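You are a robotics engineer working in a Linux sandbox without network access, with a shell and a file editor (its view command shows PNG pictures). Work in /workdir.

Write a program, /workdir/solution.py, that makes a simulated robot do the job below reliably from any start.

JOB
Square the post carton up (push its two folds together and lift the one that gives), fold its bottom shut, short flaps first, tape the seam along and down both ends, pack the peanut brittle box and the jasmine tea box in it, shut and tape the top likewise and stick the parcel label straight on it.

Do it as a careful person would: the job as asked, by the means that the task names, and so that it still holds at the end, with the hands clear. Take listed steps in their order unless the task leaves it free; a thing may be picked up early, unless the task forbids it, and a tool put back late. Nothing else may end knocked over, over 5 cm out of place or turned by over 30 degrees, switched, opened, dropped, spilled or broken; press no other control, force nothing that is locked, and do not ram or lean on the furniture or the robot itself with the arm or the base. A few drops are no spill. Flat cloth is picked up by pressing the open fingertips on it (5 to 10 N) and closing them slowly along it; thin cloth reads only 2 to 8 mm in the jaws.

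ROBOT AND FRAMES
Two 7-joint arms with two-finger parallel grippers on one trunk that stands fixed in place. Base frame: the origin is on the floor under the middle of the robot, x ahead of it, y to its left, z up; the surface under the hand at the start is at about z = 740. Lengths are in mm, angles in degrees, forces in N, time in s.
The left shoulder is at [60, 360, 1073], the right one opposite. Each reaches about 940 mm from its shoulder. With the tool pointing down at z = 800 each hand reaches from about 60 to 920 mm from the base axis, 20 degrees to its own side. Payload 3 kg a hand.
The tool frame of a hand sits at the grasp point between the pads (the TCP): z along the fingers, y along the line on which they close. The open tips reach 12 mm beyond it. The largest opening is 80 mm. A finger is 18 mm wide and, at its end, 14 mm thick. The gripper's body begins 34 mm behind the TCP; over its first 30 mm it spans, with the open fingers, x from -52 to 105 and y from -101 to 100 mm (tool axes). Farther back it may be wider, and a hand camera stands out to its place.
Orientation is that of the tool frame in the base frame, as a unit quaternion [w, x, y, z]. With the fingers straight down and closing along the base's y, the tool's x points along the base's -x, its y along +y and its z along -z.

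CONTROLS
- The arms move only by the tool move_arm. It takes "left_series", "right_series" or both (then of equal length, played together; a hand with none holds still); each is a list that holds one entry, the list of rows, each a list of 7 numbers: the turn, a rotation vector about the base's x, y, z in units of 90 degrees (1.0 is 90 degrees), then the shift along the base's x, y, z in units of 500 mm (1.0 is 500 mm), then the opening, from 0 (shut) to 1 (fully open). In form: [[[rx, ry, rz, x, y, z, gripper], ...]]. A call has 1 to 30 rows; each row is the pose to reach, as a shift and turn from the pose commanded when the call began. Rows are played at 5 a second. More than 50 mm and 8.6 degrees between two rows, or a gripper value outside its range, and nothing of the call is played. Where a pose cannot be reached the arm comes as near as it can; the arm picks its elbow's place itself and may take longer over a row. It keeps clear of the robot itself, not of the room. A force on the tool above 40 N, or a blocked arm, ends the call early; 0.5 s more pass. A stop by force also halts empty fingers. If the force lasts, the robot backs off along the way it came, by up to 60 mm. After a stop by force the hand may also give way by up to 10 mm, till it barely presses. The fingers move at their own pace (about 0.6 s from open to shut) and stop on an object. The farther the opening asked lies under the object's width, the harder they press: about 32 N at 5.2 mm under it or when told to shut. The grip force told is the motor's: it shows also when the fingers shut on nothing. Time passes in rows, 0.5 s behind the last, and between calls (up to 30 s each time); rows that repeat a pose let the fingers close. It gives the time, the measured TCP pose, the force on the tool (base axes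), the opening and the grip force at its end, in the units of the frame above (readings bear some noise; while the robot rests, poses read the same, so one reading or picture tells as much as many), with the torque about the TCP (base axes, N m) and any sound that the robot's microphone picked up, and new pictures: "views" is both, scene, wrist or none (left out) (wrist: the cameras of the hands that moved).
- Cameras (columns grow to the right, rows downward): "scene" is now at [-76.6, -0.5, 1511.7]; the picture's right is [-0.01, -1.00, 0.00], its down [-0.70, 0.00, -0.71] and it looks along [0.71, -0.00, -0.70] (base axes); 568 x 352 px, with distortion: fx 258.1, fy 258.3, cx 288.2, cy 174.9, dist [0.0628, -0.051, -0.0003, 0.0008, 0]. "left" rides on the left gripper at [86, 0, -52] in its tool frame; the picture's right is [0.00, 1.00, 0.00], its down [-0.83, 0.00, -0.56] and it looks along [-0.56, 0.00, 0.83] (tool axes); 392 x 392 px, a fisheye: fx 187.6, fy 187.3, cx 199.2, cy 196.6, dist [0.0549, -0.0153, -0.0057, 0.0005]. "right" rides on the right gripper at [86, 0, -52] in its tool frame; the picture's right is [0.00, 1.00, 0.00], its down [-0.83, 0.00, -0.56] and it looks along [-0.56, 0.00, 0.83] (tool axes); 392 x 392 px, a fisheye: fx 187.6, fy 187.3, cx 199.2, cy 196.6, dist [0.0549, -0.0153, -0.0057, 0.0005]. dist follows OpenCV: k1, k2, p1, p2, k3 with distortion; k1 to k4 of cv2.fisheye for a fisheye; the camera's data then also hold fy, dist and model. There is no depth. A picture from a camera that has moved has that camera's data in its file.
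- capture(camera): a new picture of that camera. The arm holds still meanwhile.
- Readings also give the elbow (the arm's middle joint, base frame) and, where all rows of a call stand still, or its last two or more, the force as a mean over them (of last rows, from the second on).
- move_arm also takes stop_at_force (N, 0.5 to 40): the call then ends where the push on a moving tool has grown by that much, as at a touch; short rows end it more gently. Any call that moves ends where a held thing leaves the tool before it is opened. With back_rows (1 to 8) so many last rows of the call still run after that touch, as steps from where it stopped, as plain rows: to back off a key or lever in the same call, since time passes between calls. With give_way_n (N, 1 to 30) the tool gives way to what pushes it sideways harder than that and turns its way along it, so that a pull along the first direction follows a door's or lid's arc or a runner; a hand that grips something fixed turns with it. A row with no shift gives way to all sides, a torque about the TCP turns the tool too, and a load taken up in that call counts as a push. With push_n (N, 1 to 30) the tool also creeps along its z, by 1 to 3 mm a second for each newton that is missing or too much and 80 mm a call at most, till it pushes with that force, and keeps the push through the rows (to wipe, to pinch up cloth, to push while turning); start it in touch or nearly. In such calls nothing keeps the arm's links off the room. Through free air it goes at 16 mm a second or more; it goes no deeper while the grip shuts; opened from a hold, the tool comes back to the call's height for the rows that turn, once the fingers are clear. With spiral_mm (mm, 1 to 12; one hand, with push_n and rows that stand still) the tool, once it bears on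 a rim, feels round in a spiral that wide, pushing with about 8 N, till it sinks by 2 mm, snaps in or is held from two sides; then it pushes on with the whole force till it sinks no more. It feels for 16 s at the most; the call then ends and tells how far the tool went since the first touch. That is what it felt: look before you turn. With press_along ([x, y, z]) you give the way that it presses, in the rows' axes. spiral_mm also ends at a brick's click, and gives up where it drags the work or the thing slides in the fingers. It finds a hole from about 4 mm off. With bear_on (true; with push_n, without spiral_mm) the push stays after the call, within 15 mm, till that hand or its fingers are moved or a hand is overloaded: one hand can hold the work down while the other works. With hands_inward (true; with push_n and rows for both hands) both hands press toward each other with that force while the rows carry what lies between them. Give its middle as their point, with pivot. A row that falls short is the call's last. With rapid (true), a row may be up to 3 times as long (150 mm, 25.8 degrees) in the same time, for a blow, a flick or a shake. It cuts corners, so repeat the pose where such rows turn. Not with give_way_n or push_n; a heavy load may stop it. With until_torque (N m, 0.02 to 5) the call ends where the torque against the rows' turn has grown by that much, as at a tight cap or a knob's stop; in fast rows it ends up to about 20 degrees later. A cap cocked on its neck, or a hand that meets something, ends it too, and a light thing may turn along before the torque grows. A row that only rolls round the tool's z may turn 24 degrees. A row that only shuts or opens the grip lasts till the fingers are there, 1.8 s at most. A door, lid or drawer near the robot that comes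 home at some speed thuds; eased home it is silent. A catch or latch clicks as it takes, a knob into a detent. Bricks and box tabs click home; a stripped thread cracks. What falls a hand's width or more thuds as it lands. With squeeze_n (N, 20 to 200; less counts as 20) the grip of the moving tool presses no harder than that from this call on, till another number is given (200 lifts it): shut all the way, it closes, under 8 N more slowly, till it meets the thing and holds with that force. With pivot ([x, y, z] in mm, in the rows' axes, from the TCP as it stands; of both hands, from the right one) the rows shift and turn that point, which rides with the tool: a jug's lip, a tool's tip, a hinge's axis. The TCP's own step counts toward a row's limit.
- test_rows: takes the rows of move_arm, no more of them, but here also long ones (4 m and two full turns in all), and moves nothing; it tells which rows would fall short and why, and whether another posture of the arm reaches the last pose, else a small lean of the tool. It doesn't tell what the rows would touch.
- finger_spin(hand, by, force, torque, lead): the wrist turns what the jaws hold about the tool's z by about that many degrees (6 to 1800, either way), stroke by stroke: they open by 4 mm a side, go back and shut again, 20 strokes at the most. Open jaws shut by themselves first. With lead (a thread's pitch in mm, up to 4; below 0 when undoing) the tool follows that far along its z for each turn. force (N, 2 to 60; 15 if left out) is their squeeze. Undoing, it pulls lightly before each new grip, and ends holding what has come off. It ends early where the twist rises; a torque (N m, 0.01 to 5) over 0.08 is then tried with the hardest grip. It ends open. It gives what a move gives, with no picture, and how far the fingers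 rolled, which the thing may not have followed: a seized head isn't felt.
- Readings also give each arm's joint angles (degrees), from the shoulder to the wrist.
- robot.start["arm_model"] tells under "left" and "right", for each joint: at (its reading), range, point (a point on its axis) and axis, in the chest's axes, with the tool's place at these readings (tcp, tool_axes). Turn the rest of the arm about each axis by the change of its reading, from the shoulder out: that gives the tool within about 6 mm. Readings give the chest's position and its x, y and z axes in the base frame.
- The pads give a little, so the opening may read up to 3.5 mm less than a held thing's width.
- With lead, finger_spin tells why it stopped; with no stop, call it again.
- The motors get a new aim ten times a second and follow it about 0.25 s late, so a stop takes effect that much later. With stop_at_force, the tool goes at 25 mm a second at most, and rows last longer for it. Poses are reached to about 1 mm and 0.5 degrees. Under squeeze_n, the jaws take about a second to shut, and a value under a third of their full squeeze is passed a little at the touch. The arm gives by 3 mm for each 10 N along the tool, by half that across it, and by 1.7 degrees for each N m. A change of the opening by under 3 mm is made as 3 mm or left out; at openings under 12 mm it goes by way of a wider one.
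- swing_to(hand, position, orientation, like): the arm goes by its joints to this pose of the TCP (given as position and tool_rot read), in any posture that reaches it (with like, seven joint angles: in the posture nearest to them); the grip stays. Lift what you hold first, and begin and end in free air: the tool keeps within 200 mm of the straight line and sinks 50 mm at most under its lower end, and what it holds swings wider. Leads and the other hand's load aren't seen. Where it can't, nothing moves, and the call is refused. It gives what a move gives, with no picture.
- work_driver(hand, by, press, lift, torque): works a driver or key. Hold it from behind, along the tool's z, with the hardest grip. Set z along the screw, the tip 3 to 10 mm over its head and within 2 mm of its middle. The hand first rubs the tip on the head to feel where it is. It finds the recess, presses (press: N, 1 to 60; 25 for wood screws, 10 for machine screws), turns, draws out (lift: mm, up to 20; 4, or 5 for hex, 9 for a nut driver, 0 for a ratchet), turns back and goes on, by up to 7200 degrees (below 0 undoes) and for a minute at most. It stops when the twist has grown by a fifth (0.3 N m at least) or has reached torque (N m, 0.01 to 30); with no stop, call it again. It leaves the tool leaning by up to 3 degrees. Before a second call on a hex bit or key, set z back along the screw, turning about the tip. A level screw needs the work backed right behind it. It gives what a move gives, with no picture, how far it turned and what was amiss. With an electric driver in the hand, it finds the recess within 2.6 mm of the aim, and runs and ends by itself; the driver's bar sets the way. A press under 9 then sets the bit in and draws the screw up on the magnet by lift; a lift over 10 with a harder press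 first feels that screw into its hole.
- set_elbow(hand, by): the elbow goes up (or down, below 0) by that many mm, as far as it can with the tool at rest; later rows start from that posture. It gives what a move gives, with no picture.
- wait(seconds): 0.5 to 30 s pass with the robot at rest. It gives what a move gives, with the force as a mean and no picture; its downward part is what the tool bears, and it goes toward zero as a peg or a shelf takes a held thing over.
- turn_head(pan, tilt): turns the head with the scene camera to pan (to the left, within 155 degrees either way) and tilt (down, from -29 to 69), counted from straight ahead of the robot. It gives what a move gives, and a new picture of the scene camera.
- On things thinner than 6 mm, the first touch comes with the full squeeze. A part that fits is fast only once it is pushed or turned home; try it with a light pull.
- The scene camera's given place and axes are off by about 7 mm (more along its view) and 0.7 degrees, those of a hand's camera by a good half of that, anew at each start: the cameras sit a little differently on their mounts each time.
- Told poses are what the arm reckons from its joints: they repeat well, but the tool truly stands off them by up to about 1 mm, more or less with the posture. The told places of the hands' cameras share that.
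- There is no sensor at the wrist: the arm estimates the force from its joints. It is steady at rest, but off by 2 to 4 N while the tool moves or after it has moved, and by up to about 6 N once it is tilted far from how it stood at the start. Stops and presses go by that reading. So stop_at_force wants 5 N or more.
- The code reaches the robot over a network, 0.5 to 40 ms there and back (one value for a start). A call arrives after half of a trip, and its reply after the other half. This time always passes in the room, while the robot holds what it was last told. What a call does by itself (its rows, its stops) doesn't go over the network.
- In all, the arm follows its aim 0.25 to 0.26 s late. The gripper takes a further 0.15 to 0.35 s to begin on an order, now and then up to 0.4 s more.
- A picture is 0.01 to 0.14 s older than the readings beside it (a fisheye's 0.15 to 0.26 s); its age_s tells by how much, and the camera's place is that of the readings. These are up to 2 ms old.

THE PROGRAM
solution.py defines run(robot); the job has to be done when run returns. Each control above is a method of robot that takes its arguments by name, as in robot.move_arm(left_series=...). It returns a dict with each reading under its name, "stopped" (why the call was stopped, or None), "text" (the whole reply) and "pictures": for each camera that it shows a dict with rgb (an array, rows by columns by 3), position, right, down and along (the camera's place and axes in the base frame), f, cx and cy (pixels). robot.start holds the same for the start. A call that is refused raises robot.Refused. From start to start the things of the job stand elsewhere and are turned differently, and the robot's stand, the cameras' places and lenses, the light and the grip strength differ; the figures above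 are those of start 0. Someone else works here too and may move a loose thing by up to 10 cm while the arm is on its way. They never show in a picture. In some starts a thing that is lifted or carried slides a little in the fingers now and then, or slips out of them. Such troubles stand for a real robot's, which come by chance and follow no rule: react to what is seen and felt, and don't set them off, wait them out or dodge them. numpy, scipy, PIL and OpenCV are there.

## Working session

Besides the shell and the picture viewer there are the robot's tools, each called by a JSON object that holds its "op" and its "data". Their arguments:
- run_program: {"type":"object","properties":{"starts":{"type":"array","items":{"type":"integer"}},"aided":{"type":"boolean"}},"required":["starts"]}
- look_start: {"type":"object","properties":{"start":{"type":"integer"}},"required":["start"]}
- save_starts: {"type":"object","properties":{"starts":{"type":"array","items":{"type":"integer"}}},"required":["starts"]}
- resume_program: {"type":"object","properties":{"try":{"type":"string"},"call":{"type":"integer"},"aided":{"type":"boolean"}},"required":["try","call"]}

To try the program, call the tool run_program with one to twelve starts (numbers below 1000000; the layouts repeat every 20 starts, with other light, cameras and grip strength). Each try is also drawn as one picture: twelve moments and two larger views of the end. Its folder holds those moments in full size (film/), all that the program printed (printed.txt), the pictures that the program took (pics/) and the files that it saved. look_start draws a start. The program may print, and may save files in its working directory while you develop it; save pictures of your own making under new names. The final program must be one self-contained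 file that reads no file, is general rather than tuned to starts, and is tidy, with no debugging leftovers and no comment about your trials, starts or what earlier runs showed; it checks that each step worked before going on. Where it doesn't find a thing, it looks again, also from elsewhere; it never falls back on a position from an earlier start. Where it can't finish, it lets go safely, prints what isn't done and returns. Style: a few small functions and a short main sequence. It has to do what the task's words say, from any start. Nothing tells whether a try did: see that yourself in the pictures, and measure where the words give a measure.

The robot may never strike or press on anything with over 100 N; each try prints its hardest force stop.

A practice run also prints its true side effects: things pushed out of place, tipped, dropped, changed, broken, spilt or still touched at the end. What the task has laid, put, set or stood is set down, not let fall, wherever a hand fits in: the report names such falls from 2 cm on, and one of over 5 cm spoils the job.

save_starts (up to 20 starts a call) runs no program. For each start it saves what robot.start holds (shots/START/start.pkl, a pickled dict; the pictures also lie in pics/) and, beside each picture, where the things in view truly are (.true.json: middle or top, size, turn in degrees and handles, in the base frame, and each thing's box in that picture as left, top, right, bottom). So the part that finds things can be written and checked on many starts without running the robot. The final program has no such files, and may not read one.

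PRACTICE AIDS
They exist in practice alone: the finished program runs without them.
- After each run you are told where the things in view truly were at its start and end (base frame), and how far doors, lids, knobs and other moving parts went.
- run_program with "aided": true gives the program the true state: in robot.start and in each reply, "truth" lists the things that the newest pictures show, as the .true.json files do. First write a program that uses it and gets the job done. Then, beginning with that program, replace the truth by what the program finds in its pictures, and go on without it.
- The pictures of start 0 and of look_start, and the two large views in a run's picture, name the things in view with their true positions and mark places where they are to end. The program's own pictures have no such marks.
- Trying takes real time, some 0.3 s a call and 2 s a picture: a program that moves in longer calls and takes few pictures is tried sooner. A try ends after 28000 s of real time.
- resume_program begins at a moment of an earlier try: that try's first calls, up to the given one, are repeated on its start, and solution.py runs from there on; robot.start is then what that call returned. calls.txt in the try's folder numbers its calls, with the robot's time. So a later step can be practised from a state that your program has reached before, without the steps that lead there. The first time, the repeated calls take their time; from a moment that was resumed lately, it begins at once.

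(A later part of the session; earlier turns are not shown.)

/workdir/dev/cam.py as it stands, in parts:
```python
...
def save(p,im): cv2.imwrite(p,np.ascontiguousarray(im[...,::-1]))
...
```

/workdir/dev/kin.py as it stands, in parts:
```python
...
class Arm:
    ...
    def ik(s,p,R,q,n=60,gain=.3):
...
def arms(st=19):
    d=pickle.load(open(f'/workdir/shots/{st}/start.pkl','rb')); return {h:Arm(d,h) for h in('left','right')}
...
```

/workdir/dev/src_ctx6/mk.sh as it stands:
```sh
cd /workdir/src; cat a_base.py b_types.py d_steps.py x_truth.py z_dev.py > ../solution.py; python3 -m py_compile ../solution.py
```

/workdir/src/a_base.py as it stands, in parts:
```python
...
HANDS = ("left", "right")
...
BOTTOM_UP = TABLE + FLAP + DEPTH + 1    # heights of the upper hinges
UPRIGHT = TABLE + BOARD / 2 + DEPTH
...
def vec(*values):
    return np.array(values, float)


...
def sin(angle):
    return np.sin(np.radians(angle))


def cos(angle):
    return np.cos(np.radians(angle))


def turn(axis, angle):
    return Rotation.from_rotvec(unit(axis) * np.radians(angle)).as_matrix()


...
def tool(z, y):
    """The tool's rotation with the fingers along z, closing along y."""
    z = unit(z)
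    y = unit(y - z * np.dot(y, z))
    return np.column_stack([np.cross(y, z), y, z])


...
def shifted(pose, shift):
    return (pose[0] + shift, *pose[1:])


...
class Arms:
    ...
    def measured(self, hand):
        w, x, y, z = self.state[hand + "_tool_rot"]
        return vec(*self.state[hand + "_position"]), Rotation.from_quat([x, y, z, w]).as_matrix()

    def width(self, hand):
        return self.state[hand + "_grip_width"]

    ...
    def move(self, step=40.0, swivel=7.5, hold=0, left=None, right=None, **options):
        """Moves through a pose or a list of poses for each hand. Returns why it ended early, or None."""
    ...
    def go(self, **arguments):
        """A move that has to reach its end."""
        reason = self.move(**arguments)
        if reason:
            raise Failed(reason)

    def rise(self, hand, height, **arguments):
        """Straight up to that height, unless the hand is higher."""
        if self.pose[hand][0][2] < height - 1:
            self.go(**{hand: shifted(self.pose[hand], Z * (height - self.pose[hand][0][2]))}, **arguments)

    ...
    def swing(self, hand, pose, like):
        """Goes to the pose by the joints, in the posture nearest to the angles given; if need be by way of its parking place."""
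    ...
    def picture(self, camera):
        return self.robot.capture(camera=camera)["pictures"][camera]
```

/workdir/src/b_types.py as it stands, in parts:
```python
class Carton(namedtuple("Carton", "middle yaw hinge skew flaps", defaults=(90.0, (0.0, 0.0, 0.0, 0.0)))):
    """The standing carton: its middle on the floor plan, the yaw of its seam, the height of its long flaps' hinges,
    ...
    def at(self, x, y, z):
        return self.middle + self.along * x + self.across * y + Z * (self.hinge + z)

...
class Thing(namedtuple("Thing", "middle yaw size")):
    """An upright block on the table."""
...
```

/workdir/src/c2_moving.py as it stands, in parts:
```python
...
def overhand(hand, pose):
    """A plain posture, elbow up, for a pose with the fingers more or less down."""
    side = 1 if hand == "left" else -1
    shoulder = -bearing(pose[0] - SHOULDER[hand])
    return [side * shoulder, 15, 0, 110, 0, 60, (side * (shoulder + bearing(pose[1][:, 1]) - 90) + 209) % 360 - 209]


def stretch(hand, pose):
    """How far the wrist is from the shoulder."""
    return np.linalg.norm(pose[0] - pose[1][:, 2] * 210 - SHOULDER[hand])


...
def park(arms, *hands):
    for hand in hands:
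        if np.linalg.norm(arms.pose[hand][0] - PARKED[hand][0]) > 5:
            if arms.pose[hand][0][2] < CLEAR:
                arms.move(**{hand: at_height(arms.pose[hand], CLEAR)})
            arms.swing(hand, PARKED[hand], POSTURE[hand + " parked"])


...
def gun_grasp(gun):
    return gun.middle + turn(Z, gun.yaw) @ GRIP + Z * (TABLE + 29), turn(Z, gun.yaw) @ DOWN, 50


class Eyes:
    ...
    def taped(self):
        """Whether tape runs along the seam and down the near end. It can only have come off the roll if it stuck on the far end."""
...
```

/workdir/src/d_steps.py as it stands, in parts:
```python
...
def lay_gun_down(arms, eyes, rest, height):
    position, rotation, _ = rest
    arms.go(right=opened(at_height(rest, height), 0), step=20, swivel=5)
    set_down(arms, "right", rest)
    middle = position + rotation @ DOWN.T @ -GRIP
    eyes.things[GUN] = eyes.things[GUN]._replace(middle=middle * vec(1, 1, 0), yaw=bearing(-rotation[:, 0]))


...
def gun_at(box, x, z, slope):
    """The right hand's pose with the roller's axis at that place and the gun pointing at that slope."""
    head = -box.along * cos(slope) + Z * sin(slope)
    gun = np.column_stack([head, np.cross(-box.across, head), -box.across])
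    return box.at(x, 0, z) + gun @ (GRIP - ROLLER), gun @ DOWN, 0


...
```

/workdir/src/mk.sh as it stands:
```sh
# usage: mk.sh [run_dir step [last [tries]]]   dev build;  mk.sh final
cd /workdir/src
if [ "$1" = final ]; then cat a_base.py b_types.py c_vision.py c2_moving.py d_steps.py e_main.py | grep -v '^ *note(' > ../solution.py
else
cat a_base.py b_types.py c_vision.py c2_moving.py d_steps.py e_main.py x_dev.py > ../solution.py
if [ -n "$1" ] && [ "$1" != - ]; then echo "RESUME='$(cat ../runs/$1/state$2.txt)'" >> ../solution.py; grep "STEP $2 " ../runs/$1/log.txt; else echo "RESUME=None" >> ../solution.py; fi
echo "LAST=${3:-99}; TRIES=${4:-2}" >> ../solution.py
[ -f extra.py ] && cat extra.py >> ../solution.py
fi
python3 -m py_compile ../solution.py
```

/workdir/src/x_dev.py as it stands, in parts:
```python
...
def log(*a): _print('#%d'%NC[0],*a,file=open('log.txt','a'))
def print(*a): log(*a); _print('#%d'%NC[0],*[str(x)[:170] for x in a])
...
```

View /workdir/runs/079_start29/film.png

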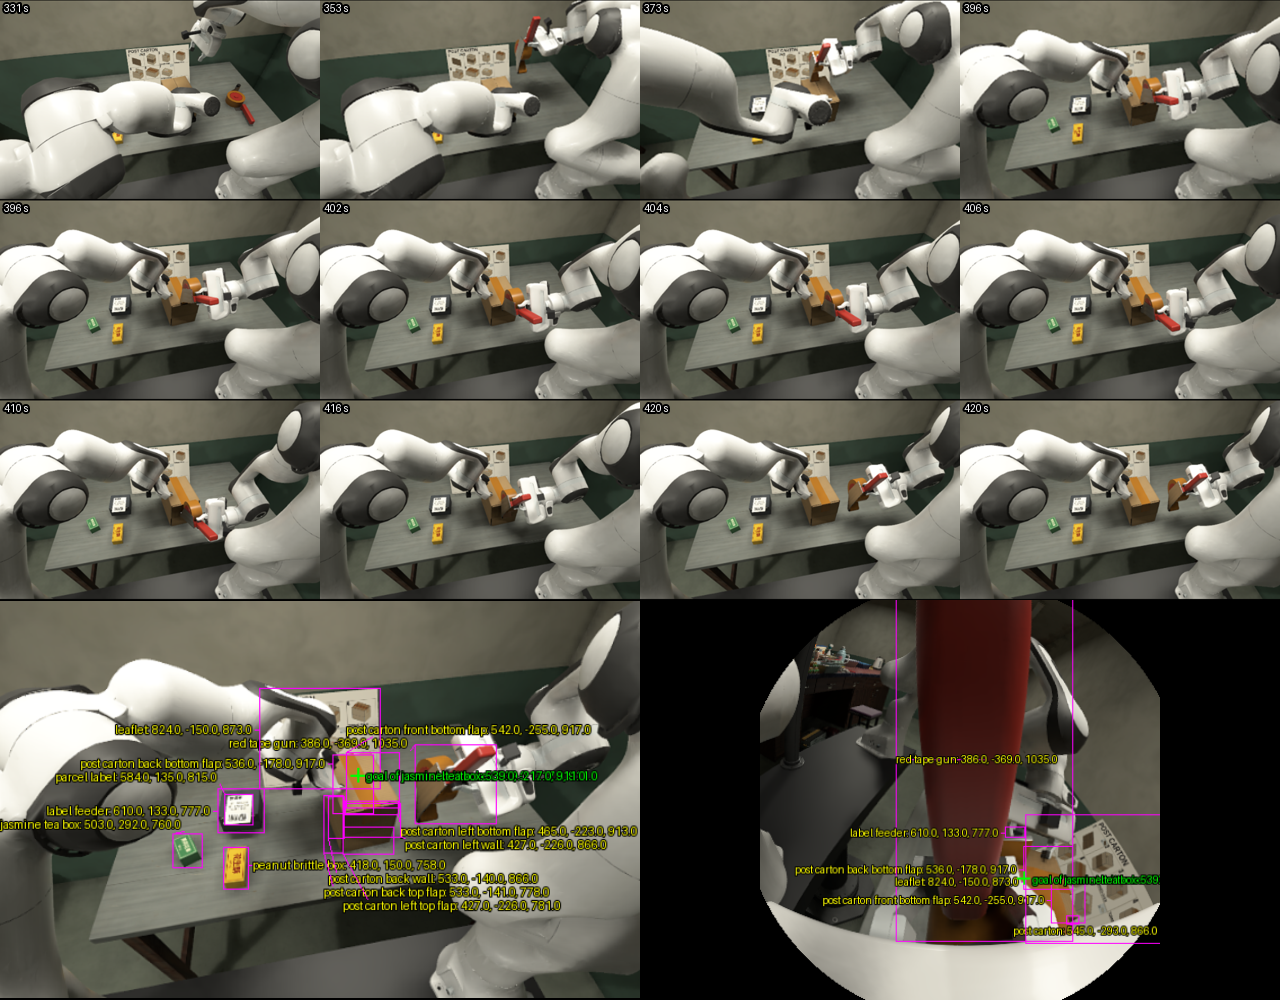

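```bash
cd /workdir/runs; sed -n '/^19[5-9] /p;/^200 /p' 077_start21/joints.txt | cut -c1-260; cat 079_start29/joints.txt | cut -c1-200; cat > /workdir/dev/k9.py <<'E'
import sys; sys.path.insert(0,'/workdir/dev')
for f in('a_base','b_types','c_vision','c2_moving','d_steps'): exec(open('/workdir/src/%s.py'%f).read())
import kin
np.set_printoptions(precision=0,suppress=True,linewidth=200)
A=kin.arms()['right']; print(A.lim.T)
for W,yaw in(((537.8,-216.6),4.6),((518.4,-229),3.1),((535,-220),7),((535,-220),13),((585,-240),5)):
  for hinge in BOTTOM_UP,UPRIGHT:
    box=Carton(vec(*W,0),yaw,hinge); out=[]
    for x,z,s in((-128,-9,-147),(-128,-9,-160),(-124,-12,-170),(-124,-12,-180),(-122,-58,-170),(-122,-58,-180)):
        p,R,_=gun_at(box,x,z,s); q,e=A.ik(p,R,[20,0,-20,160,60,90,-100],n=80); out.append('%s %d'%(q,e))
    print(W,yaw,hinge,*out,sep='\n   ')
E
cd /workdir/dev; python3 k9.py
```

```text
195 move_arm L [59, 28, -15, 107, 83, 33, -107] [525, -166, 934] F[-1, 0, 6] w79.6 R [-18, 4, 8, 131, 79, 98, 14] [536, -228, 1097] F[2, 0, 8] w22.1  
196 move_arm L [59, 29, -14, 107, 84, 33, -108] [526, -166, 933] F[-1, 0, 24] w79.6 R [-18, 4, 8, 131, 79, 98, 14] [535, -228, 1097] F[2, 0, 7] w22.1  
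197 move_arm L [59, 29, -14, 107, 84, 33, -108] [526, -167, 933] F[0, 0, 23] w79.6 R [-20, -13, 4, 156, 74, 102, -7] [392, -235, 1074] F[3, 0, 7] w22.6  
198 move_arm L [59, 29, -14, 107, 84, 33, -108] [526, -166, 933] F[-1, 0, 23] w79.6 R [-25, -28, 1, 170, 68, 106, -15] [301, -240, 1063] F[3, 0, 4] w22.6  
199 move_arm L [59, 29, -14, 107, 84, 33, -108] [527, -166, 933] F[0, 0, 25] w79.6 R [-49, -34, 23, 173, 69, 118, -24] [275, -241, 1055] F[2, -1, 0] w22.0  
200 wait L [59, 29, -14, 107, 84, 33, -108] [527, -167, 933] F[0, 0, 25] w79.6 R [-49, -34, 23, 173, 69, 118, -24] [275, -241, 1055] F[2, -1, -1] w22.0  
108 move_arm L [52, 29, -8, 106, 80, 31, -107] [544, -154, 933] F[-2, -1, 24] w80.0 R [-29, -23, 6, 172, 66, 106, -30] [282, -236, 1030] F[0, 0, -2] w21.8  
110 move_arm L [52, 29, -8, 106, 80, 31, -107] [544, -154, 933] F[-2, -1, 24] w80.0 R [-29, -21, 6, 172, 66, 104, -34] [283, -236, 1020] F[-2, 0, -2] w22.2  
112 move_arm L [52, 29, -8, 106, 80, 31, -107] [544, -154, 933] F[-2, -1, 24] w80.0 R [-28, -16, 6, 172, 65, 102, -43] [279, -236, 1000] F[-4, 0, -3] w23.4  
114 move_arm L [52, 29, -8, 106, 80, 31, -107] [544, -154, 933] F[-1, 0, 24] w80.0 R [-28, -4, 6, 170, 64, 96, -55] [274, -237, 954] F[-3, -1, -2] w23.4  
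116 move_arm L [52, 28, -8, 106, 80, 31, -107] [544, -153, 933] F[0, -1, 24] w80.0 R [-26, -11, 8, 163, 70, 101, -11] [336, -232, 1018] F[0, 0, -4] w23.4  
118 move_arm L [52, 28, -8, 106, 80, 31, -107] [544, -153, 933] F[0, -1, 24] w80.0 R [-27, -16, 6, 168, 68, 103, -12] [307, -235, 1018] F[0, 1, -3] w23.4  
119 move_arm L [52, 28, -8, 106, 80, 31, -107] [544, -153, 933] F[0, -1, 22] w80.0 R [-35, -4, -3, 148, 52, 114, 3] [356, -371, 1059] F[0, 2, -6] w22.2  
[[-164.  -99. -164.    6. -164.  -33. -209.]
 [ 164.   99.  164.  174.  164.  179.  119.]]
(537.8, -216.6)
   4.6
   917.0
   [-16. -24.  -8. 173.  64. 101. -28.] 0
   [-19. -20.  -8. 174.  61. 100. -48.] 19
   [-10. -12. -17. 174.  59.  95. -64.] 19
   [  2.  -4. -29. 174.  60.  93. -82.] 6
   [ 12.   4. -35. 171.  63.  94. -76.] 0
   [ 19.  16. -39. 169.  66.  99. -95.] 0
(537.8, -216.6)
   4.6
   842.75
   [  6.  -5. -28. 170.  64.  94. -43.] 0
   [ 12.   3. -34. 171.  64.  95. -65.] 0
   [ 19.  15. -39. 168.  67.  99. -84.] 0
   [  20.   26.  -36.  166.   70.  102. -101.] 0
   [ 18.  30. -33. 162.  72. 103. -93.] 0
   [  15.   38.  -28.  159.   73.  103. -108.] 0
(518.4, -229)
   3.1
   917.0
   [-30. -29.   2. 174.  63. 107. -29.] 25
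   [-33. -25.   3. 174.  59. 105. -49.] 54
   [-23. -16.  -9. 174.  57.  97. -65.] 56
   [ -7.  -6. -24. 174.  56.  92. -82.] 44
   [  9.   1. -36. 174.  60.  93. -77.] 7
   [ 22.  16. -44. 172.  65.  99. -98.] 0
(518.4, -229)
   3.1
   842.75
   [ -1.  -8. -25. 173.  61.  94. -44.] 0
   [  9.   1. -35. 174.  61.  93. -66.] 0
   [ 21.  15. -43. 171.  65.  98. -86.] 0
   [  22.   28.  -40.  168.   69.  103. -105.] 0
   [ 19.  32. -36. 165.  71. 104. -96.] 0
   [  15.   40.  -30.  162.   73.  104. -111.] 0
(535, -220)
   7
   917.0
   [-14. -22. -13. 171.  59. 102. -29.] 0
   [-16. -18. -13. 173.  56. 101. -48.] 0
   [ -8. -10. -22. 173.  54.  97. -65.] 0
   [  3.  -2. -32. 172.  55.  95. -82.] 0
   [ 12.   5. -37. 169.  58.  96. -76.] 0
   [ 18.  17. -41. 167.  62. 100. -95.] 0
(535, -220)
   7
   842.75
   [  6.  -3. -30. 168.  60.  96. -43.] 0
   [ 12.   5. -37. 168.  59.  96. -65.] 0
   [ 18.  17. -40. 166.  62. 100. -84.] 0
   [  19.   27.  -38.  164.   65.  103. -101.] 0
   [ 17.  31. -34. 161.  67. 103. -93.] 0
   [  14.   38.  -30.  158.   69.  103. -108.] 0
(535, -220)
   13
   917.0
   [ -5. -16. -24. 164.  51. 105. -30.] 0
   [ -5. -12. -26. 167.  47. 103. -49.] 0
   [  0.  -5. -32. 167.  46. 100. -65.] 0
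   [  7.   3. -38. 166.  47. 100. -83.] 0
   [ 11.  10. -39. 163.  51. 101. -77.] 0
   [ 14.  20. -40. 161.  53. 102. -94.] 0
(535, -220)
   13
   842.75
   [  8.   2. -34. 162.  53. 101. -44.] 0
   [ 11.   9. -38. 162.  52. 101. -66.] 0
   [ 14.  19. -39. 160.  54. 102. -84.] 0
   [  14.   28.  -37.  158.   56.  103. -100.] 0
   [ 13.  32. -34. 155.  59. 104. -91.] 0
   [  11.   39.  -31.  153.   60.  103. -106.] 0
(585, -240)
   5
   917.0
   [  0. -15. -25. 164.  62.  99. -28.] 0
   [ -0. -11. -26. 166.  59.  98. -47.] 0
   [  4.  -4. -31. 166.  59.  97. -64.] 0
   [  9.   4. -35. 165.  60.  98. -81.] 0
   [ 13.  10. -36. 162.  63. 100. -74.] 0
   [ 14.  19. -36. 161.  65. 102. -91.] 0
(585, -240)
   5
   842.75
   [ 11.   3. -33. 160.  64.  99. -42.] 0
   [ 12.  10. -35. 162.  64. 100. -63.] 0
   [ 14.  19. -36. 160.  65. 102. -80.] 0
   [ 13.  27. -34. 158.  67. 103. -96.] 0
   [ 13.  31. -31. 155.  69. 104. -87.] 0
   [  10.   38.  -28.  153.   70.  104. -102.] 0
```

```bash
cd /workdir/runs; sed -n '/^24[0-9] /p' 077_start21/joints.txt | cut -c1-200; grep -n "" 077_start21/calls.txt | sed -n 243,249p | cut -c1-120; grep "STEP\| gun (\|taped" 077_start26/log.txt | cut -c1-100; grep "see card" 077_start26/log.txt | sed -n 18,26p | cut -c1-150
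```

```text
240 move_arm L [126, 16, -62, 124, -48, 48, 113] [381, -121, 1014] F[3, -1, 2] w39.6 R [-22, 16, 14, 115, 72, 102, 18] [576, -220, 1098] F[4, -2, 10] w22.0  
241 move_arm L [126, 16, -62, 124, -48, 48, 113] [382, -121, 1014] F[2, 0, 1] w79.6 R [-22, 16, 14, 115, 72, 102, 18] [576, -220, 1098] F[3, -1, 10] w22.0  
242 swing_to L [62, 12, -21, 121, 78, 28, -100] [534, -73, 1003] F[-2, 0, -1] w79.6 R [-22, 16, 14, 115, 72, 102, 18] [576, -220, 1098] F[3, -1, 10] w22.0  
243 move_arm L [58, 29, -13, 105, 83, 25, -99] [553, -162, 944] F[-1, 1, 0] w79.6 R [-22, 16, 14, 115, 72, 102, 18] [576, -220, 1098] F[2, 0, 11] w22.0  
244 move_arm L [57, 30, -12, 104, 85, 25, -102] [553, -162, 934] F[0, 0, 8] w79.4 R [-22, 16, 14, 115, 72, 102, 18] [576, -220, 1098] F[2, 0, 11] w22.0  
245 move_arm L [57, 30, -12, 104, 86, 25, -103] [555, -161, 933] F[-1, 0, 23] w79.6 R [-22, 16, 14, 115, 72, 102, 18] [576, -220, 1098] F[2, 0, 10] w22.0  
246 move_arm L [57, 30, -12, 104, 86, 25, -103] [556, -161, 933] F[0, 0, 24] w79.6 R [-26, 0, 10, 140, 66, 107, -7] [436, -252, 1074] F[4, 0, 7] w22.7  
247 move_arm L [57, 30, -12, 104, 86, 25, -103] [556, -161, 933] F[-1, 0, 23] w79.6 R [-29, -11, 6, 154, 59, 111, -18] [346, -273, 1065] F[3, -2, 6] w22.4  
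248 move_arm L [57, 30, -12, 104, 86, 25, -103] [556, -161, 933] F[0, 0, 23] w79.6 R [-29, -9, 4, 158, 55, 109, -31] [319, -279, 1030] F[0, -1, 1] w22.8  
249 move_arm L [57, 30, -12, 104, 86, 25, -103] [556, -161, 933] F[0, 0, 24] w79.6 R [-29, 0, 4, 157, 54, 103, -38] [319, -279, 982] F[0, -2, 2] w22.9  
243:243 492.8 s move_arm
244:244 495.1 s move_arm
245:245 497.4 s move_arm
246:246 503.9 s move_arm
247:247 508.4 s move_arm
248:248 515.0 s move_arm
249:249 519.1 s move_arm
#0 STEP 0 look round
#34 STEP 1 move the gun out of the way
#34 STEP 2 make room round the boxes
#56 STEP 3 square the carton up
#94 STEP 4 stand it bottom up
#111 STEP 5 shut and tape the bottom
#195 gun (array([-31.3,  17.3,   1.3]), 0) 21.8 40.3
#214 gun (array([-31.5,  17.4,   0.1]), 90) 21.8 39.6
#230 taped 0.9722222222222222 1.0
#230 STEP 6 roll it onto its end
#246 STEP 7 stand it upright
#264 STEP 8 spread its flaps
#278 STEP 9 pack the peanut brittle box
#305 STEP 10 pack the jasmine tea box
#331 STEP 11 raise its flaps
#346 STEP 12 turn it for taping
#363 STEP 13 shut and tape the top
#437 gun (array([-30.5,  17.5,   1. ]), 0) 21.8 40.2
#456 gun (array([-30.8,  16.8,   1.2]), 90) 22.1 40.3
#472 taped 1.0 1.0
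#472 STEP 14 take the label
#487 STEP 15 stick it on
#509 STEP 16 press it down
#543 STEP 17 put the gun back
#543 STEP 18 clear the hands
#226   see card fish [ 585.  -236.2    6.5   90.1   88.6   89.4   87.5   84.3] 0.85 [[585.0, -237.0, 6.0], 90, 90, 90, 90]
#234   see card fish [ 585.  -236.3    6.5   90.    87.8   89.1   85.4   81.2] 0.84 [[585.0, -237.0, 6.0], 90, 90, 90, 90]
#250   see card fish [ 626.9 -235.9    7.5    0.3    1.6    0.    -6.9] 0.92 [[671.0, -231.0, 97.0], 0, 1, 0]
#264   see card fish [ 595.4 -240.8   -3.3   89.8   -0.6    2.3    0.5   -0.4] 1.00 [[596.0, -240.0, 176.0], 0, 1, 0, 0]
#266   see card fish [ 597.5 -240.2   -3.4   90.    -0.1    1.9   -1.1    1.3] 0.99 [[596.0, -240.0, 176.0], 0, 1, 0, 0]
#278   see card fish [ 595.8 -240.1   -2.9   89.8  -30.8  -30.     0.    -0.1] 0.98 [[596.0, -240.0, 177.0], -30, -31, 0, 0]
#280   see card fish [ 596.1 -240.1   -2.9   89.9  -30.9  -30.2    0.    -0.1] 0.99 [[596.0, -240.0, 177.0], -30, -31, 0, 0]
#307   see card fish [ 596.7 -240.    -3.    89.8  -30.9  -30.3    0.1   -0.1] 1.00 [[596.0, -240.0, 177.0], -30, -31, 0, 0]
#333   see card fish [ 596.4 -240.    -3.1   90.1  -31.2  -30.    -0.1   -0. ] 0.98 [[596.0, -240.0, 177.0], -30, -31, 0, 0]
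```

```bash
cd /workdir/runs; sed -n '/^20[3-9] /p' 077_start26/joints.txt | cut -c1-200; grep "^#19[0-9]  \|^#18[0-9]  " 077_start26/log.txt | cut -c1-120
cat > ../src/extra.py <<'E'
def job(arms,eyes):
    def shot(t):
        s=arms.state; log(t,arms.width('right'),(vec(*s['right_wrist_force'])@turn(Z,eyes.box.yaw)),s['right_moment'][1],s['right_joint angles'][3],s['left_wrist_force'])
    def exp():
        arms.pose={'left':(*arms.measured('left'),80),'right':(*arms.measured('right'),0)}
        box=eyes.box=Carton(vec(558.6,-224.2,0),13.1,BOTTOM_UP,90,(90,)*4) if arms.state['right_gripper_force']<30 else Carton(vec(585,-236.3,0),6.5,BOTTOM_UP,90,(90,)*4); shot('top')
        arms.go(right=[gun_at(box, -113 - 14 * sin(a), 12 * cos(a) + 1, -140 - a / 3) for a in np.linspace(15, 90, 6)]+[gun_at(box, -128, -9, -178)], step=3, swivel=2, hold=2); shot('round')
        for x in range(-126,-117,2):
            arms.move(right=[gun_at(box, x, -9, -178)], step=3, hold=3); shot(x)
        for z,s in (-25,-175),(-40,-172),(-56,-168):
            arms.move(right=[gun_at(box, -118, z, s)], step=3, hold=2); shot(z)
        for x,s in (-119,-155),(-121,-138),(-123,-127):
            arms.go(right=[gun_at(box, x, -57, s)], swivel=1.5, hold=2); shot(s)
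        arms.go(right=gun_at(box, -153, -58, -127), step=4)
        arms.go(right=[shifted(gun_at(box, -150, -30, -115), -box.across * 140)], step=20, swivel=5); shot('away')
        arms.rise("right", 980, step=25); lay_gun_down(arms, eyes, eyes.gun_rests[-1], 980)
        arms.go(left=shifted(arms.pose["left"], Z * 60 + box.across * 40), step=20); park(arms, "left")
        eyes.taped()
    for k in range(5): yield 'a',None
    yield 'exp',exp
E
cd ../src; sh mk.sh 077_start21 6 2>&1 | tail -1; ls ../runs/077_start21/state*; sh mk.sh 077_start21 5; grep -n "gun_rests" x_dev.py
```

```text
203 swing_to L [52, 19, -16, 110, 71, 38, -101] [578, -86, 1003] F[-1, 0, 2] w79.9 R [-20, 16, 11, 115, 77, 99, 18] [601, -237, 1097] F[-2, 3, 5] w21.8  
204 move_arm L [53, 34, -11, 96, 75, 34, -99] [587, -175, 943] F[-2, 0, 3] w79.9 R [-20, 16, 11, 115, 77, 99, 18] [601, -237, 1097] F[-2, 3, 4] w21.8  
205 move_arm L [52, 35, -11, 96, 76, 33, -100] [588, -175, 933] F[0, 0, 12] w79.9 R [-20, 16, 11, 115, 77, 99, 18] [601, -237, 1097] F[-2, 3, 4] w21.8  
206 move_arm L [52, 36, -10, 95, 77, 33, -101] [588, -176, 933] F[0, 0, 24] w79.9 R [-20, 16, 11, 115, 77, 99, 18] [601, -237, 1097] F[-2, 3, 3] w21.8  
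207 move_arm L [52, 36, -10, 95, 77, 33, -101] [588, -176, 933] F[0, 1, 24] w79.9 R [-24, -1, 8, 142, 73, 103, -7] [458, -251, 1076] F[0, 3, 6] w21.8  
208 move_arm L [52, 36, -10, 96, 76, 33, -101] [588, -175, 933] F[0, 1, 23] w79.9 R [-26, -13, 4, 156, 67, 106, -16] [367, -260, 1066] F[-2, 3, 3] w21.8  
209 move_arm L [52, 36, -10, 95, 76, 33, -100] [588, -175, 933] F[0, 0, 23] w79.9 R [-26, -11, 3, 161, 64, 104, -28] [337, -262, 1030] F[-7, 2, -2] w21.8  
#185   see card fish [ 583.6 -238.4    5.6   90.4   90.    88.2   89.1   87. ] 0.96 [[583.0, -239.0, 6.0], 90, 90, 90, 9
#189   see gun fish [ 702.7 -673.1   28.8] 0.88 [ 701. -674.   29.]
cat: ../runs/077_start21/state6.txt: No such file or directory
../runs/077_start21/state0.txt
../runs/077_start21/state1.txt
../runs/077_start21/state2.txt
../runs/077_start21/state3.txt
../runs/077_start21/state4.txt
../runs/077_start21/state5.txt
#115 STEP 5 shut and tape the bottom
```

```bash
cd /workdir/src; python3 - <<'E'
s=open('extra.py').read()
s=s.replace("""box=eyes.box=Carton(vec(558.6,-224.2,0),13.1,BOTTOM_UP,90,(90,)*4) if arms.state['right_gripper_force']<30 else Carton(vec(585,-236.3,0),6.5,BOTTOM_UP,90,(90,)*4); shot('top')""",
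"""weak=arms.state['right_gripper_force']<30
        box=eyes.box=Carton(vec(558.6,-224.2,0),13.1,BOTTOM_UP,90,(90,)*4) if weak else Carton(vec(583.6,-238.4,0),5.6,BOTTOM_UP,90,(90,)*4); shot('top')
        eyes.gun_rests=[gun_grasp(Thing(vec(641,-650,0),-6.4,0) if weak else Thing(vec(702.7,-673.1,0),28.8,0))]""")
open('extra.py','w').write(s)
E
sh mk.sh 077_start21 5 99 1
```

```text
#115 STEP 5 shut and tape the bottom
```

{"op": "resume_program", "data": {"try": "077_start21", "call": 246, "aided": true}}

```text
start 21: the program ran to its end; ended at 575 s after 32 calls; force stops 0; side effects: pc brittle broken; picture: runs/080_start21/film.png
truly, at the start (base frame, mm): post carton middle [507.0, -301.0, 742.0], turned -95.0 degrees; peanut brittle box middle [493.0, -20.0, 758.0], turned -157.0 degrees; post carton inside top [463.0, -297.0, 818.0], turned -95.0 degrees; jasmine tea box middle [443.0, 147.0, 760.0], turned -24.0 degrees; parcel label middle [639.0, 0.0, 815.0], turned -73.0 degrees; post carton back top flap middle [584.0, -458.0, 751.0], turned to 0.0 degrees (shut 90.0, open 0.0); post carton back wall middle [495.0, -450.0, 751.0], turned to 178.0 degrees (shut 90.0, open 0.0); post carton front top flap middle [596.0, -308.0, 742.0], turned to 0.0 degrees (shut 90.0, open 0.0); post carton left top flap middle [595.0, -273.0, 748.0], turned to 0.0 degrees (shut 90.0, open 0.0); post carton left wall middle [510.0, -266.0, 748.0], turned to 2.0 degrees (shut 90.0, open 0.0); post carton back bottom flap middle [407.0, -443.0, 751.0], turned to 0.0 degrees (shut 90.0, open 0.0); post carton front bottom flap middle [419.0, -294.0, 742.0], turned to 0.0 degrees (shut 90.0, open 0.0); post carton left bottom flap middle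 [426.0, -259.0, 748.0], turned to 0.0 degrees (shut 90.0, open 0.0); leaflet middle [825.0, -314.0, 873.0], turned -109.0 degrees; label feeder middle [664.0, 8.0, 777.0], turned -73.0 degrees; red tape gun middle [641.0, -651.0, 769.0], turned -6.0 degrees
truly, at the end (base frame, mm): post carton middle [580.0, -299.0, 866.0], turned 14.0 degrees; peanut brittle box middle [439.0, 41.0, 758.0], turned 159.0 degrees; post carton inside top [561.0, -224.0, 911.0], turned 14.0 degrees; jasmine tea box middle [443.0, 147.0, 760.0], turned -24.0 degrees; parcel label middle [639.0, 0.0, 815.0], turned -73.0 degrees; post carton left bottom flap middle [490.0, -242.0, 913.0], turned to 90.0 degrees (shut 90.0, open 0.0); post carton left wall middle [453.0, -251.0, 866.0], turned to 89.8 degrees (shut 90.0, open 0.0); post carton front bottom flap middle [571.0, -262.0, 917.0], turned to 90.2 degrees (shut 90.0, open 0.0); post carton back bottom flap middle [552.0, -187.0, 917.0], turned to 90.3 degrees (shut 90.0, open 0.0); post carton left top flap middle [453.0, -251.0, 782.0], turned to 0.0 degrees (shut 90.0, open 0.0); post carton back wall middle [543.0, -150.0, 866.0], turned to 90.2 degrees (shut 90.0, open 0.0); post carton back top flap middle [543.0, -150.0, 778.0], turned to 1.1 degrees (shut 90.0, open 0.0)
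truly, parts that move: post carton back top flap turns from 90 (shut) to 0 (open) degrees: 0 at the start, -4.3 to 2.3 on the way, 1.1 at the end; post carton back wall turns from 90 (shut) to 0 (open) degrees: 178 at the start, 46.5 to 178 on the way, 90.2 at the end; post carton front top flap turns from 90 (shut) to 0 (open) degrees: 0 at the start, 0 to 3.1 on the way, 0.1 at the end; post carton left top flap turns from 90 (shut) to 0 (open) degrees: 0 at the start, 0 to 0 on the way, 0 at the end; post carton left wall turns from 90 (shut) to 0 (open) degrees: 2 at the start, 2 to 133.5 on the way, 89.8 at the end; post carton back bottom flap turns from 90 (shut) to 0 (open) degrees: 0 at the start, -2.2 to 90.3 on the way, 90.3 at the end; post carton front bottom flap turns from 90 (shut) to 0 (open) degrees: 0 at the start, -1.5 to 90.3 on the way, 90.2 at the end; post carton left bottom flap turns from 90 (shut) to 0 (open) degrees: 0 at the start, 0 to 121.2 on the way, 90 at the end
#147 DONE 574.5
```

```bash
cd /workdir/runs; cat 080_start21/log.txt | cut -c1-200; ls 080_start21/pics
```

```text
#115 STEP 5 exp
#115 top 22.7 [ 4.  -1.8  7.1] -0.31 140.7 [-0.9, 0.8, 24.2]
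#118 round 22.0 [ 2.3 -2.9  1.4] 0.4 162.7 [-0.9, -1.0, 24.3]
#119 -126 22.0 [ 2.  -2.   0.3] 0.3 162.4 [-1.1, -0.9, 23.8]
#120 -124 22.0 [ 1.2 -0.9  1.3] 0.51 162.2 [-1.1, -0.9, 23.6]
#121 -122 22.0 [-5.8 -1.4  1.3] 0.71 162.1 [-1.0, -0.9, 23.4]
#122 -120 22.0 [-6.2 -2.6  1.4] 0.6 162.0 [-1.0, -0.9, 23.6]
#123 -118 22.0 [-7.  -2.3  0.4] 0.47 161.6 [-1.1, -0.9, 23.4]
#124 -25 22.1 [-3.1 -1.7  0.7] 0.62 160.9 [-0.6, -1.0, 23.7]
#125 -40 22.1 [-4.  -1.7  1.2] 0.68 160.3 [0.6, -1.2, 23.5]
#126 -56 22.1 [-2.1 -1.  -0.6] 0.75 159.5 [-0.3, -1.2, 23.3]
#127 -155 22.1 [ 1.1 -1.   0. ] 0.51 158.7 [-0.2, -0.6, 23.4]
#128 -138 22.1 [ 1.7 -1.5  0.2] 0.37 155.5 [0.1, -0.4, 24.0]
#129 -127 22.1 [ 2.7 -1.6  0.9] 0.46 152.1 [-0.9, 0.2, 23.3]
#131 away 22.0 [ 1.6 -0.8  0.4] 0.19 132.8 [-1.0, 0.9, 23.6]
#143   see card fish [ 561.7 -223.    14.1   89.7   86.5   88.6   87.9   87.2] 0.87 [[561.0, -224.0, 14.0], 90, 90, 90, 90]
#147 taped 1.0 1.0
#147 DONE 574.5
320_right.json
320_right.png
321_right.json
321_right.png
325_right.json
325_right.png
```

{"op": "resume_program", "data": {"try": "077_start26", "call": 207, "aided": true}}

```text
start 26: the program ran to its end; ended at 485 s after 32 calls; force stops 0; side effects: none; picture: runs/081_start26/film.png
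truly, at the start (base frame, mm): post carton middle [653.0, -251.0, 742.0], turned -78.0 degrees; peanut brittle box middle [489.0, -53.0, 758.0], turned -86.0 degrees; post carton inside top [609.0, -260.0, 818.0], turned -78.0 degrees; jasmine tea box middle [535.0, 158.0, 760.0], turned -99.0 degrees; parcel label middle [639.0, 20.0, 815.0], turned -89.0 degrees; label feeder middle [665.0, 21.0, 777.0], turned -89.0 degrees; post carton back bottom flap middle [596.0, -416.0, 751.0], turned to 0.0 degrees (shut 90.0, open 0.0); post carton front bottom flap middle [566.0, -269.0, 742.0], turned to 0.0 degrees (shut 90.0, open 0.0); post carton left bottom flap middle [563.0, -234.0, 748.0], turned to 0.0 degrees (shut 90.0, open 0.0); post carton back wall middle [683.0, -398.0, 751.0], turned to 178.0 degrees (shut 90.0, open 0.0); post carton left wall middle [646.0, -217.0, 748.0], turned to 2.0 degrees (shut 90.0, open 0.0); post carton back top flap middle [770.0, -380.0, 751.0], turned to 0.0 degrees (shut 90.0, open 0.0); post carton front top flap middle [740.0, -233.0, 742.0], turned to 0.0 degrees (shut 90.0, open 0.0); post carton left top flap middle [729.0, -200.0, 748.0], turned to 0.0 degrees (shut 90.0, open 0.0)
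truly, at the end (base frame, mm): post carton middle [594.0, -313.0, 866.0], turned 6.0 degrees; peanut brittle box middle [651.0, 174.0, 758.0], turned -86.0 degrees; post carton inside top [586.0, -237.0, 911.0], turned 6.0 degrees; jasmine tea box middle [535.0, 158.0, 760.0], turned -99.0 degrees; parcel label middle [639.0, 20.0, 815.0], turned -89.0 degrees; post carton left bottom flap middle [513.0, -245.0, 913.0], turned to 90.0 degrees (shut 90.0, open 0.0); post carton left wall middle [475.0, -249.0, 866.0], turned to 89.9 degrees (shut 90.0, open 0.0); post carton front bottom flap middle [590.0, -275.0, 917.0], turned to 90.2 degrees (shut 90.0, open 0.0); post carton back bottom flap middle [582.0, -198.0, 917.0], turned to 90.3 degrees (shut 90.0, open 0.0); post carton left top flap middle [475.0, -249.0, 782.0], turned to 0.0 degrees (shut 90.0, open 0.0); post carton back wall middle [577.0, -160.0, 866.0], turned to 90.1 degrees (shut 90.0, open 0.0); post carton front top flap middle [594.0, -313.0, 778.0], turned to 0.6 degrees (shut 90.0, open 0.0); post carton back top flap middle [577.0, -161.0, 778.0], turned to 1.4 degrees (shut 90.0, open 0.0)
truly, parts that move: post carton back bottom flap turns from 90 (shut) to 0 (open) degrees: 0 at the start, -2.1 to 90.3 on the way, 90.3 at the end; post carton front bottom flap turns from 90 (shut) to 0 (open) degrees: 0 at the start, -1.5 to 90.3 on the way, 90.2 at the end; post carton left bottom flap turns from 90 (shut) to 0 (open) degrees: 0 at the start, 0 to 119.4 on the way, 90 at the end; post carton back wall turns from 90 (shut) to 0 (open) degrees: 178 at the start, 46.9 to 178 on the way, 90.1 at the end; post carton left wall turns from 90 (shut) to 0 (open) degrees: 2 at the start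, 2 to 133.1 on the way, 89.9 at the end; post carton back top flap turns from 90 (shut) to 0 (open) degrees: 0 at the start, -2.4 to 3.8 on the way, 1.4 at the end; post carton front top flap turns from 90 (shut) to 0 (open) degrees: 0 at the start, 0 to 4.6 on the way, 0.6 at the end; post carton left top flap turns from 90 (shut) to 0 (open) degrees: 0 at the start, 0 to 0 on the way, 0 at the end
#147 DONE 484.9
```

```bash
cd /workdir/runs; cat 081_start26/log.txt | cut -c1-200; python3 - <<'E'
from PIL import Image
import glob
ims=[Image.open(sorted(glob.glob(d+'/pics/*.png'))[-1]).convert('RGB').resize((640,640),Image.LANCZOS).point(lambda v:min(255,v*1.6)) for d in('080_start21','081_start26')]
o=Image.new('RGB',(1280,640)); [o.paste(i,(640*k,0)) for k,i in enumerate(ims)]; o.save('/tmp/m.png')
E
```

```text
#115 STEP 5 exp
#115 top 21.8 [0.7 3.9 6.7] -0.87 142.2 [-0.4, 1.1, 24.5]
#118 round 21.8 [-1.4  4.  -3. ] 0.32 166.0 [-1.1, 0.6, 23.7]
#119 -126 21.8 [-1.9  3.3 -2.4] 0.33 165.7 [-1.1, 0.6, 23.8]
#120 -124 21.8 [-2.3  2.9 -3.6] 0.49 165.4 [-1.1, 0.6, 23.8]
#121 -122 21.8 [-3.2  3.1 -2.5] 0.49 165.2 [-1.0, 0.7, 23.8]
#122 -120 21.8 [-10.1   3.3  -2.6] 0.67 165.2 [-1.0, 0.6, 23.6]
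#123 -118 21.8 [-9.1  2.4 -2.9] 0.6 164.8 [-0.8, 0.7, 23.7]
#124 -25 21.8 [-6.3  4.1 -3.6] 0.64 163.9 [-0.7, 1.0, 24.0]
#125 -40 21.8 [-6.1  3.9 -2.7] 0.64 163.1 [-0.6, 1.1, 23.9]
#126 -56 21.8 [-4.8  1.7 -4. ] 0.64 162.4 [-0.7, 1.1, 23.6]
#127 -155 21.8 [-2.   3.  -3.3] 0.39 161.6 [-1.0, 0.6, 23.8]
#128 -138 21.8 [-1.2  3.  -3.1] 0.27 158.1 [-1.4, 0.5, 23.7]
#129 -127 21.8 [-2.8  3.1 -4.7] 0.3 154.2 [-1.5, 0.0, 23.8]
#131 away 21.8 [-1.3  3.8 -3.6] 0.38 138.1 [-1.9, -0.1, 23.9]
#143   see card fish [ 582.7 -232.8    7.6   90.    61.4   61.5   90.    90.8] 0.77 [[586.0, -237.0, 6.0], 90, 90, 90, 90]
#147 taped 0.9166666666666666 1.0
#147 DONE 484.9
```

View /tmp/m.png

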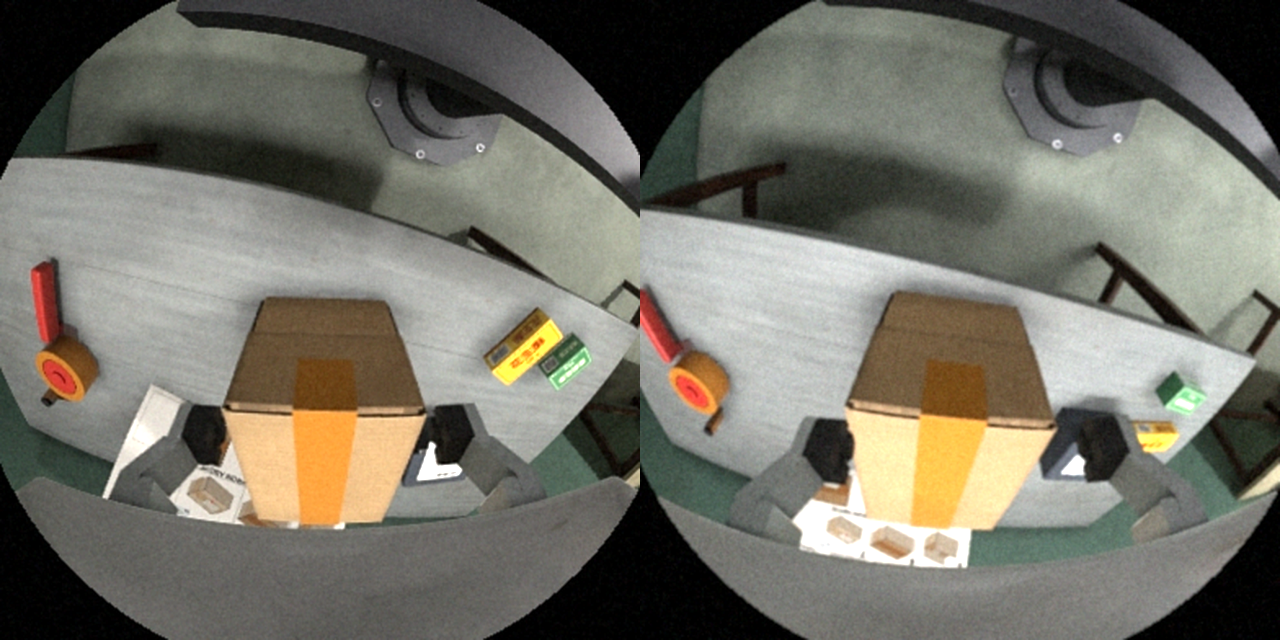

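```bash
cd /workdir/runs; sed -n '/^18[6-9] /p;/^19[0-1] /p' 077_start21/joints.txt | cut -d R -f2 | cut -c1-200; echo;  sed -n '/^19[6-9] /p;/^20[0-1] /p' 077_start26/joints.txt | cut -d R -f2; tail -2 079_start29/calls.txt
cat > ../src/extra.py <<'E'
def job(arms,eyes):
    def exp():
        arms.pose={'left':(*arms.measured('left'),80),'right':(*arms.measured('right'),0)}
        box=eyes.box=Carton(vec(537.8,-216.6,0),4.6,BOTTOM_UP,90,(90,)*4)
        arms.go(left=shifted(arms.pose["left"], Z * 60 + box.across * 40), step=20); park(arms, "left")
        arms.go(right=shifted(arms.pose['right'],-Y*150))
        for x in 130,200:
            arms.swing('left',(box.at(x,60,190),turn(Y,0)@tool(-Z,-Y),80),[40,30,0,80,0,70,-150]); arms.picture('left')
    for k in range(5): yield 'a',None
    yield 'exp',exp
E
cd ../src; sh mk.sh 077_start29 5 99 1
```

```text
 [-27, 16, 1, 109, 71, 113, 40] [590, -385, 1144] F[3, 0, 0] w22.0  
 [-15, 28, 9, 106, 79, 94, 35] [658, -221, 1042] F[3, 0, 0] w22.0  
 [-16, 24, 9, 111, 79, 94, 32] [637, -222, 1042] F[8, 0, 0] w22.2  
 [-17, 10, 9, 123, 80, 97, 23] [577, -224, 1103] F[4, 0, 10] w22.1  
 [-18, 4, 8, 131, 79, 98, 14] [536, -227, 1097] F[3, 0, 9] w22.1  
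 [-18, 4, 8, 131, 79, 98, 14] [536, -228, 1097] F[1, -1, 10] w22.1  

 [-28, 29, 5, 90, 72, 114, 47] [661, -391, 1145] F[-1, 3, -5] w21.8  
 [-15, 40, 11, 87, 76, 95, 42] [723, -224, 1043] F[-1, 2, -2] w21.8  
 [-16, 36, 11, 93, 76, 96, 38] [702, -227, 1043] F[5, 3, -2] w21.8  
 [-19, 22, 11, 107, 77, 98, 29] [642, -232, 1103] F[-1, 3, 2] w21.8  
 [-20, 16, 11, 116, 76, 99, 18] [600, -237, 1098] F[0, 3, 5] w21.8  
 [-20, 16, 11, 115, 77, 99, 18] [601, -237, 1097] F[-2, 3, 4] w21.8  
216 419.8 s move_arm
217 419.8 s capture
#106 STEP 5 shut and tape the bottom
```

{"op": "resume_program", "data": {"try": "079_start29", "call": 217}}

```text
start 29: the program ran to its end; ended at 434 s after 11 calls; force stops 0; side effects: pc gun is still touched; picture: runs/082_start29/film.png
truly, at the start (base frame, mm): post carton middle [569.0, -109.0, 742.0], turned -100.0 degrees; peanut brittle box middle [418.0, 150.0, 758.0], turned 177.0 degrees; post carton inside top [525.0, -101.0, 818.0], turned -100.0 degrees; jasmine tea box middle [503.0, 292.0, 760.0], turned -157.0 degrees; parcel label middle [584.0, 135.0, 815.0], turned -94.0 degrees; post carton back top flap middle [630.0, -273.0, 751.0], turned to 0.0 degrees (shut 90.0, open 0.0); post carton back wall middle [542.0, -257.0, 751.0], turned to 178.0 degrees (shut 90.0, open 0.0); post carton back bottom flap middle [455.0, -241.0, 751.0], turned to 0.0 degrees (shut 90.0, open 0.0); post carton front top flap middle [656.0, -125.0, 742.0], turned to 0.0 degrees (shut 90.0, open 0.0); leaflet middle [824.0, -150.0, 873.0], turned -92.0 degrees; post carton left top flap middle [659.0, -90.0, 748.0], turned to 0.0 degrees (shut 90.0, open 0.0); post carton left wall middle [575.0, -75.0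, 748.0], turned to 2.0 degrees (shut 90.0, open 0.0); red tape gun middle [499.0, -435.0, 769.0], turned -6.0 degrees; post carton front bottom flap middle [482.0, -93.0, 742.0], turned to 0.0 degrees (shut 90.0, open 0.0); post carton left bottom flap middle [492.0, -59.0, 748.0], turned to 0.0 degrees (shut 90.0, open 0.0); label feeder middle [610.0, 133.0, 777.0], turned -94.0 degrees
truly, at the end (base frame, mm): post carton middle [545.0, -289.0, 866.0], turned 5.0 degrees; peanut brittle box middle [418.0, 150.0, 758.0], turned 177.0 degrees; post carton inside top [538.0, -212.0, 911.0], turned 5.0 degrees; jasmine tea box middle [503.0, 292.0, 760.0], turned -157.0 degrees; parcel label middle [584.0, 135.0, 815.0], turned -94.0 degrees; red tape gun middle [415.0, -542.0, 1118.0], turned 0.0 degrees; post carton front bottom flap middle [542.0, -251.0, 917.0], turned to 90.2 degrees (shut 90.0, open 0.0); post carton left bottom flap middle [465.0, -219.0, 913.0], turned to 90.0 degrees (shut 90.0, open 0.0); post carton left wall middle [427.0, -222.0, 866.0], turned to 89.8 degrees (shut 90.0, open 0.0)
truly, parts that move: post carton back top flap turns from 90 (shut) to 0 (open) degrees: 0 at the start, 0 to 1.8 on the way, 1.8 at the end; post carton back wall turns from 90 (shut) to 0 (open) degrees: 178 at the start, 90.2 to 178 on the way, 90.2 at the end; post carton back bottom flap turns from 90 (shut) to 0 (open) degrees: 0 at the start, 0 to 90.3 on the way, 90.3 at the end; post carton front top flap turns from 90 (shut) to 0 (open) degrees: 0 at the start, 0 to 0 on the way, 0 at the end; post carton left top flap turns from 90 (shut) to 0 (open) degrees: 0 at the start, 0 to 0 on the way, 0 at the end; post carton left wall turns from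 90 (shut) to 0 (open) degrees: 2 at the start, 2 to 89.8 on the way, 89.8 at the end; post carton front bottom flap turns from 90 (shut) to 0 (open) degrees: 0 at the start, 0 to 90.3 on the way, 90.2 at the end; post carton left bottom flap turns from 90 (shut) to 0 (open) degrees: 0 at the start, 0 to 90 on the way, 90 at the end
#113 Backing off: it found no way there; nothing moved
#117 NOT DONE exp
```

```bash
cd /workdir/dev; cat > k10.py <<'E'
import sys; sys.path.insert(0,'/workdir/dev')
for f in('a_base','b_types','c_vision','c2_moving','d_steps'): exec(open('/workdir/src/%s.py'%f).read())
import kin
np.set_printoptions(precision=0,suppress=True,linewidth=200)
for h in HANDS:
  A=kin.arms()[h]
  for W,yaw in(((537.8,-216.6),4.6),((595,-240),7)):
    box=Carton(vec(*W,0),yaw,BOTTOM_UP)
    for x in 100,130,160:
        pose=box.at(x,0,190),tool(-Z,-box.across),80
        q,e=A.ik(*pose[:2],overhand(h,pose),n=80); print(h,W,x,vec(*overhand(h,pose)),q,round(e),stretch(h,pose).round())
E
python3 k10.py
```

```text
left (537.8, -216.6) 100 [  45.   15.    0.  110.    0.   60. -131.] [  45.   49.   -0.   41.    0.   88. -131.] 47 846.0
left (537.8, -216.6) 130 [  43.   15.    0.  110.    0.   60. -132.] [  43.   50.   -0.   41.    0.   87. -132.] 65 865.0
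left (537.8, -216.6) 160 [  41.   15.    0.  110.    0.   60. -134.] [  42.   50.   -0.   41.    0.   86. -134.] 84 885.0
left (595, -240) 100 [  43.   15.    0.  110.    0.   60. -130.] [  43.   50.   -0.   41.    0.   85. -130.] 97 899.0
left (595, -240) 130 [  41.   15.    0.  110.    0.   60. -132.] [  41.   51.   -0.   41.    0.   84. -132.] 115 917.0
left (595, -240) 160 [  40.   15.    0.  110.    0.   60. -133.] [  40.   51.   -0.   41.    0.   83. -133.] 134 937.0
right (537.8, -216.6) 100 [  15.   15.    0.  110.    0.   60. -170.] [   6.    7.    9.  104.   -1.   69. -169.] 0 645.0
right (537.8, -216.6) 130 [  14.   15.    0.  110.    0.   60. -170.] [   1.   13.   14.   97.   -3.   71. -168.] 0 672.0
right (537.8, -216.6) 160 [  14.   15.    0.  110.    0.   60. -171.] [  -2.   19.   19.   89.   -6.   73. -167.] 0 700.0
right (595, -240) 100 [  12.   15.    0.  110.    0.   60. -175.] [  -8.   18.   22.   91.   -7.   73. -171.] 0 692.0
right (595, -240) 130 [  12.   15.    0.  110.    0.   60. -175.] [  -9.   25.   26.   82.  -11.   76. -169.] 0 720.0
right (595, -240) 160 [  11.   15.    0.  110.    0.   60. -176.] [  -9.   32.   29.   72.  -15.   80. -168.] 0 749.0
```

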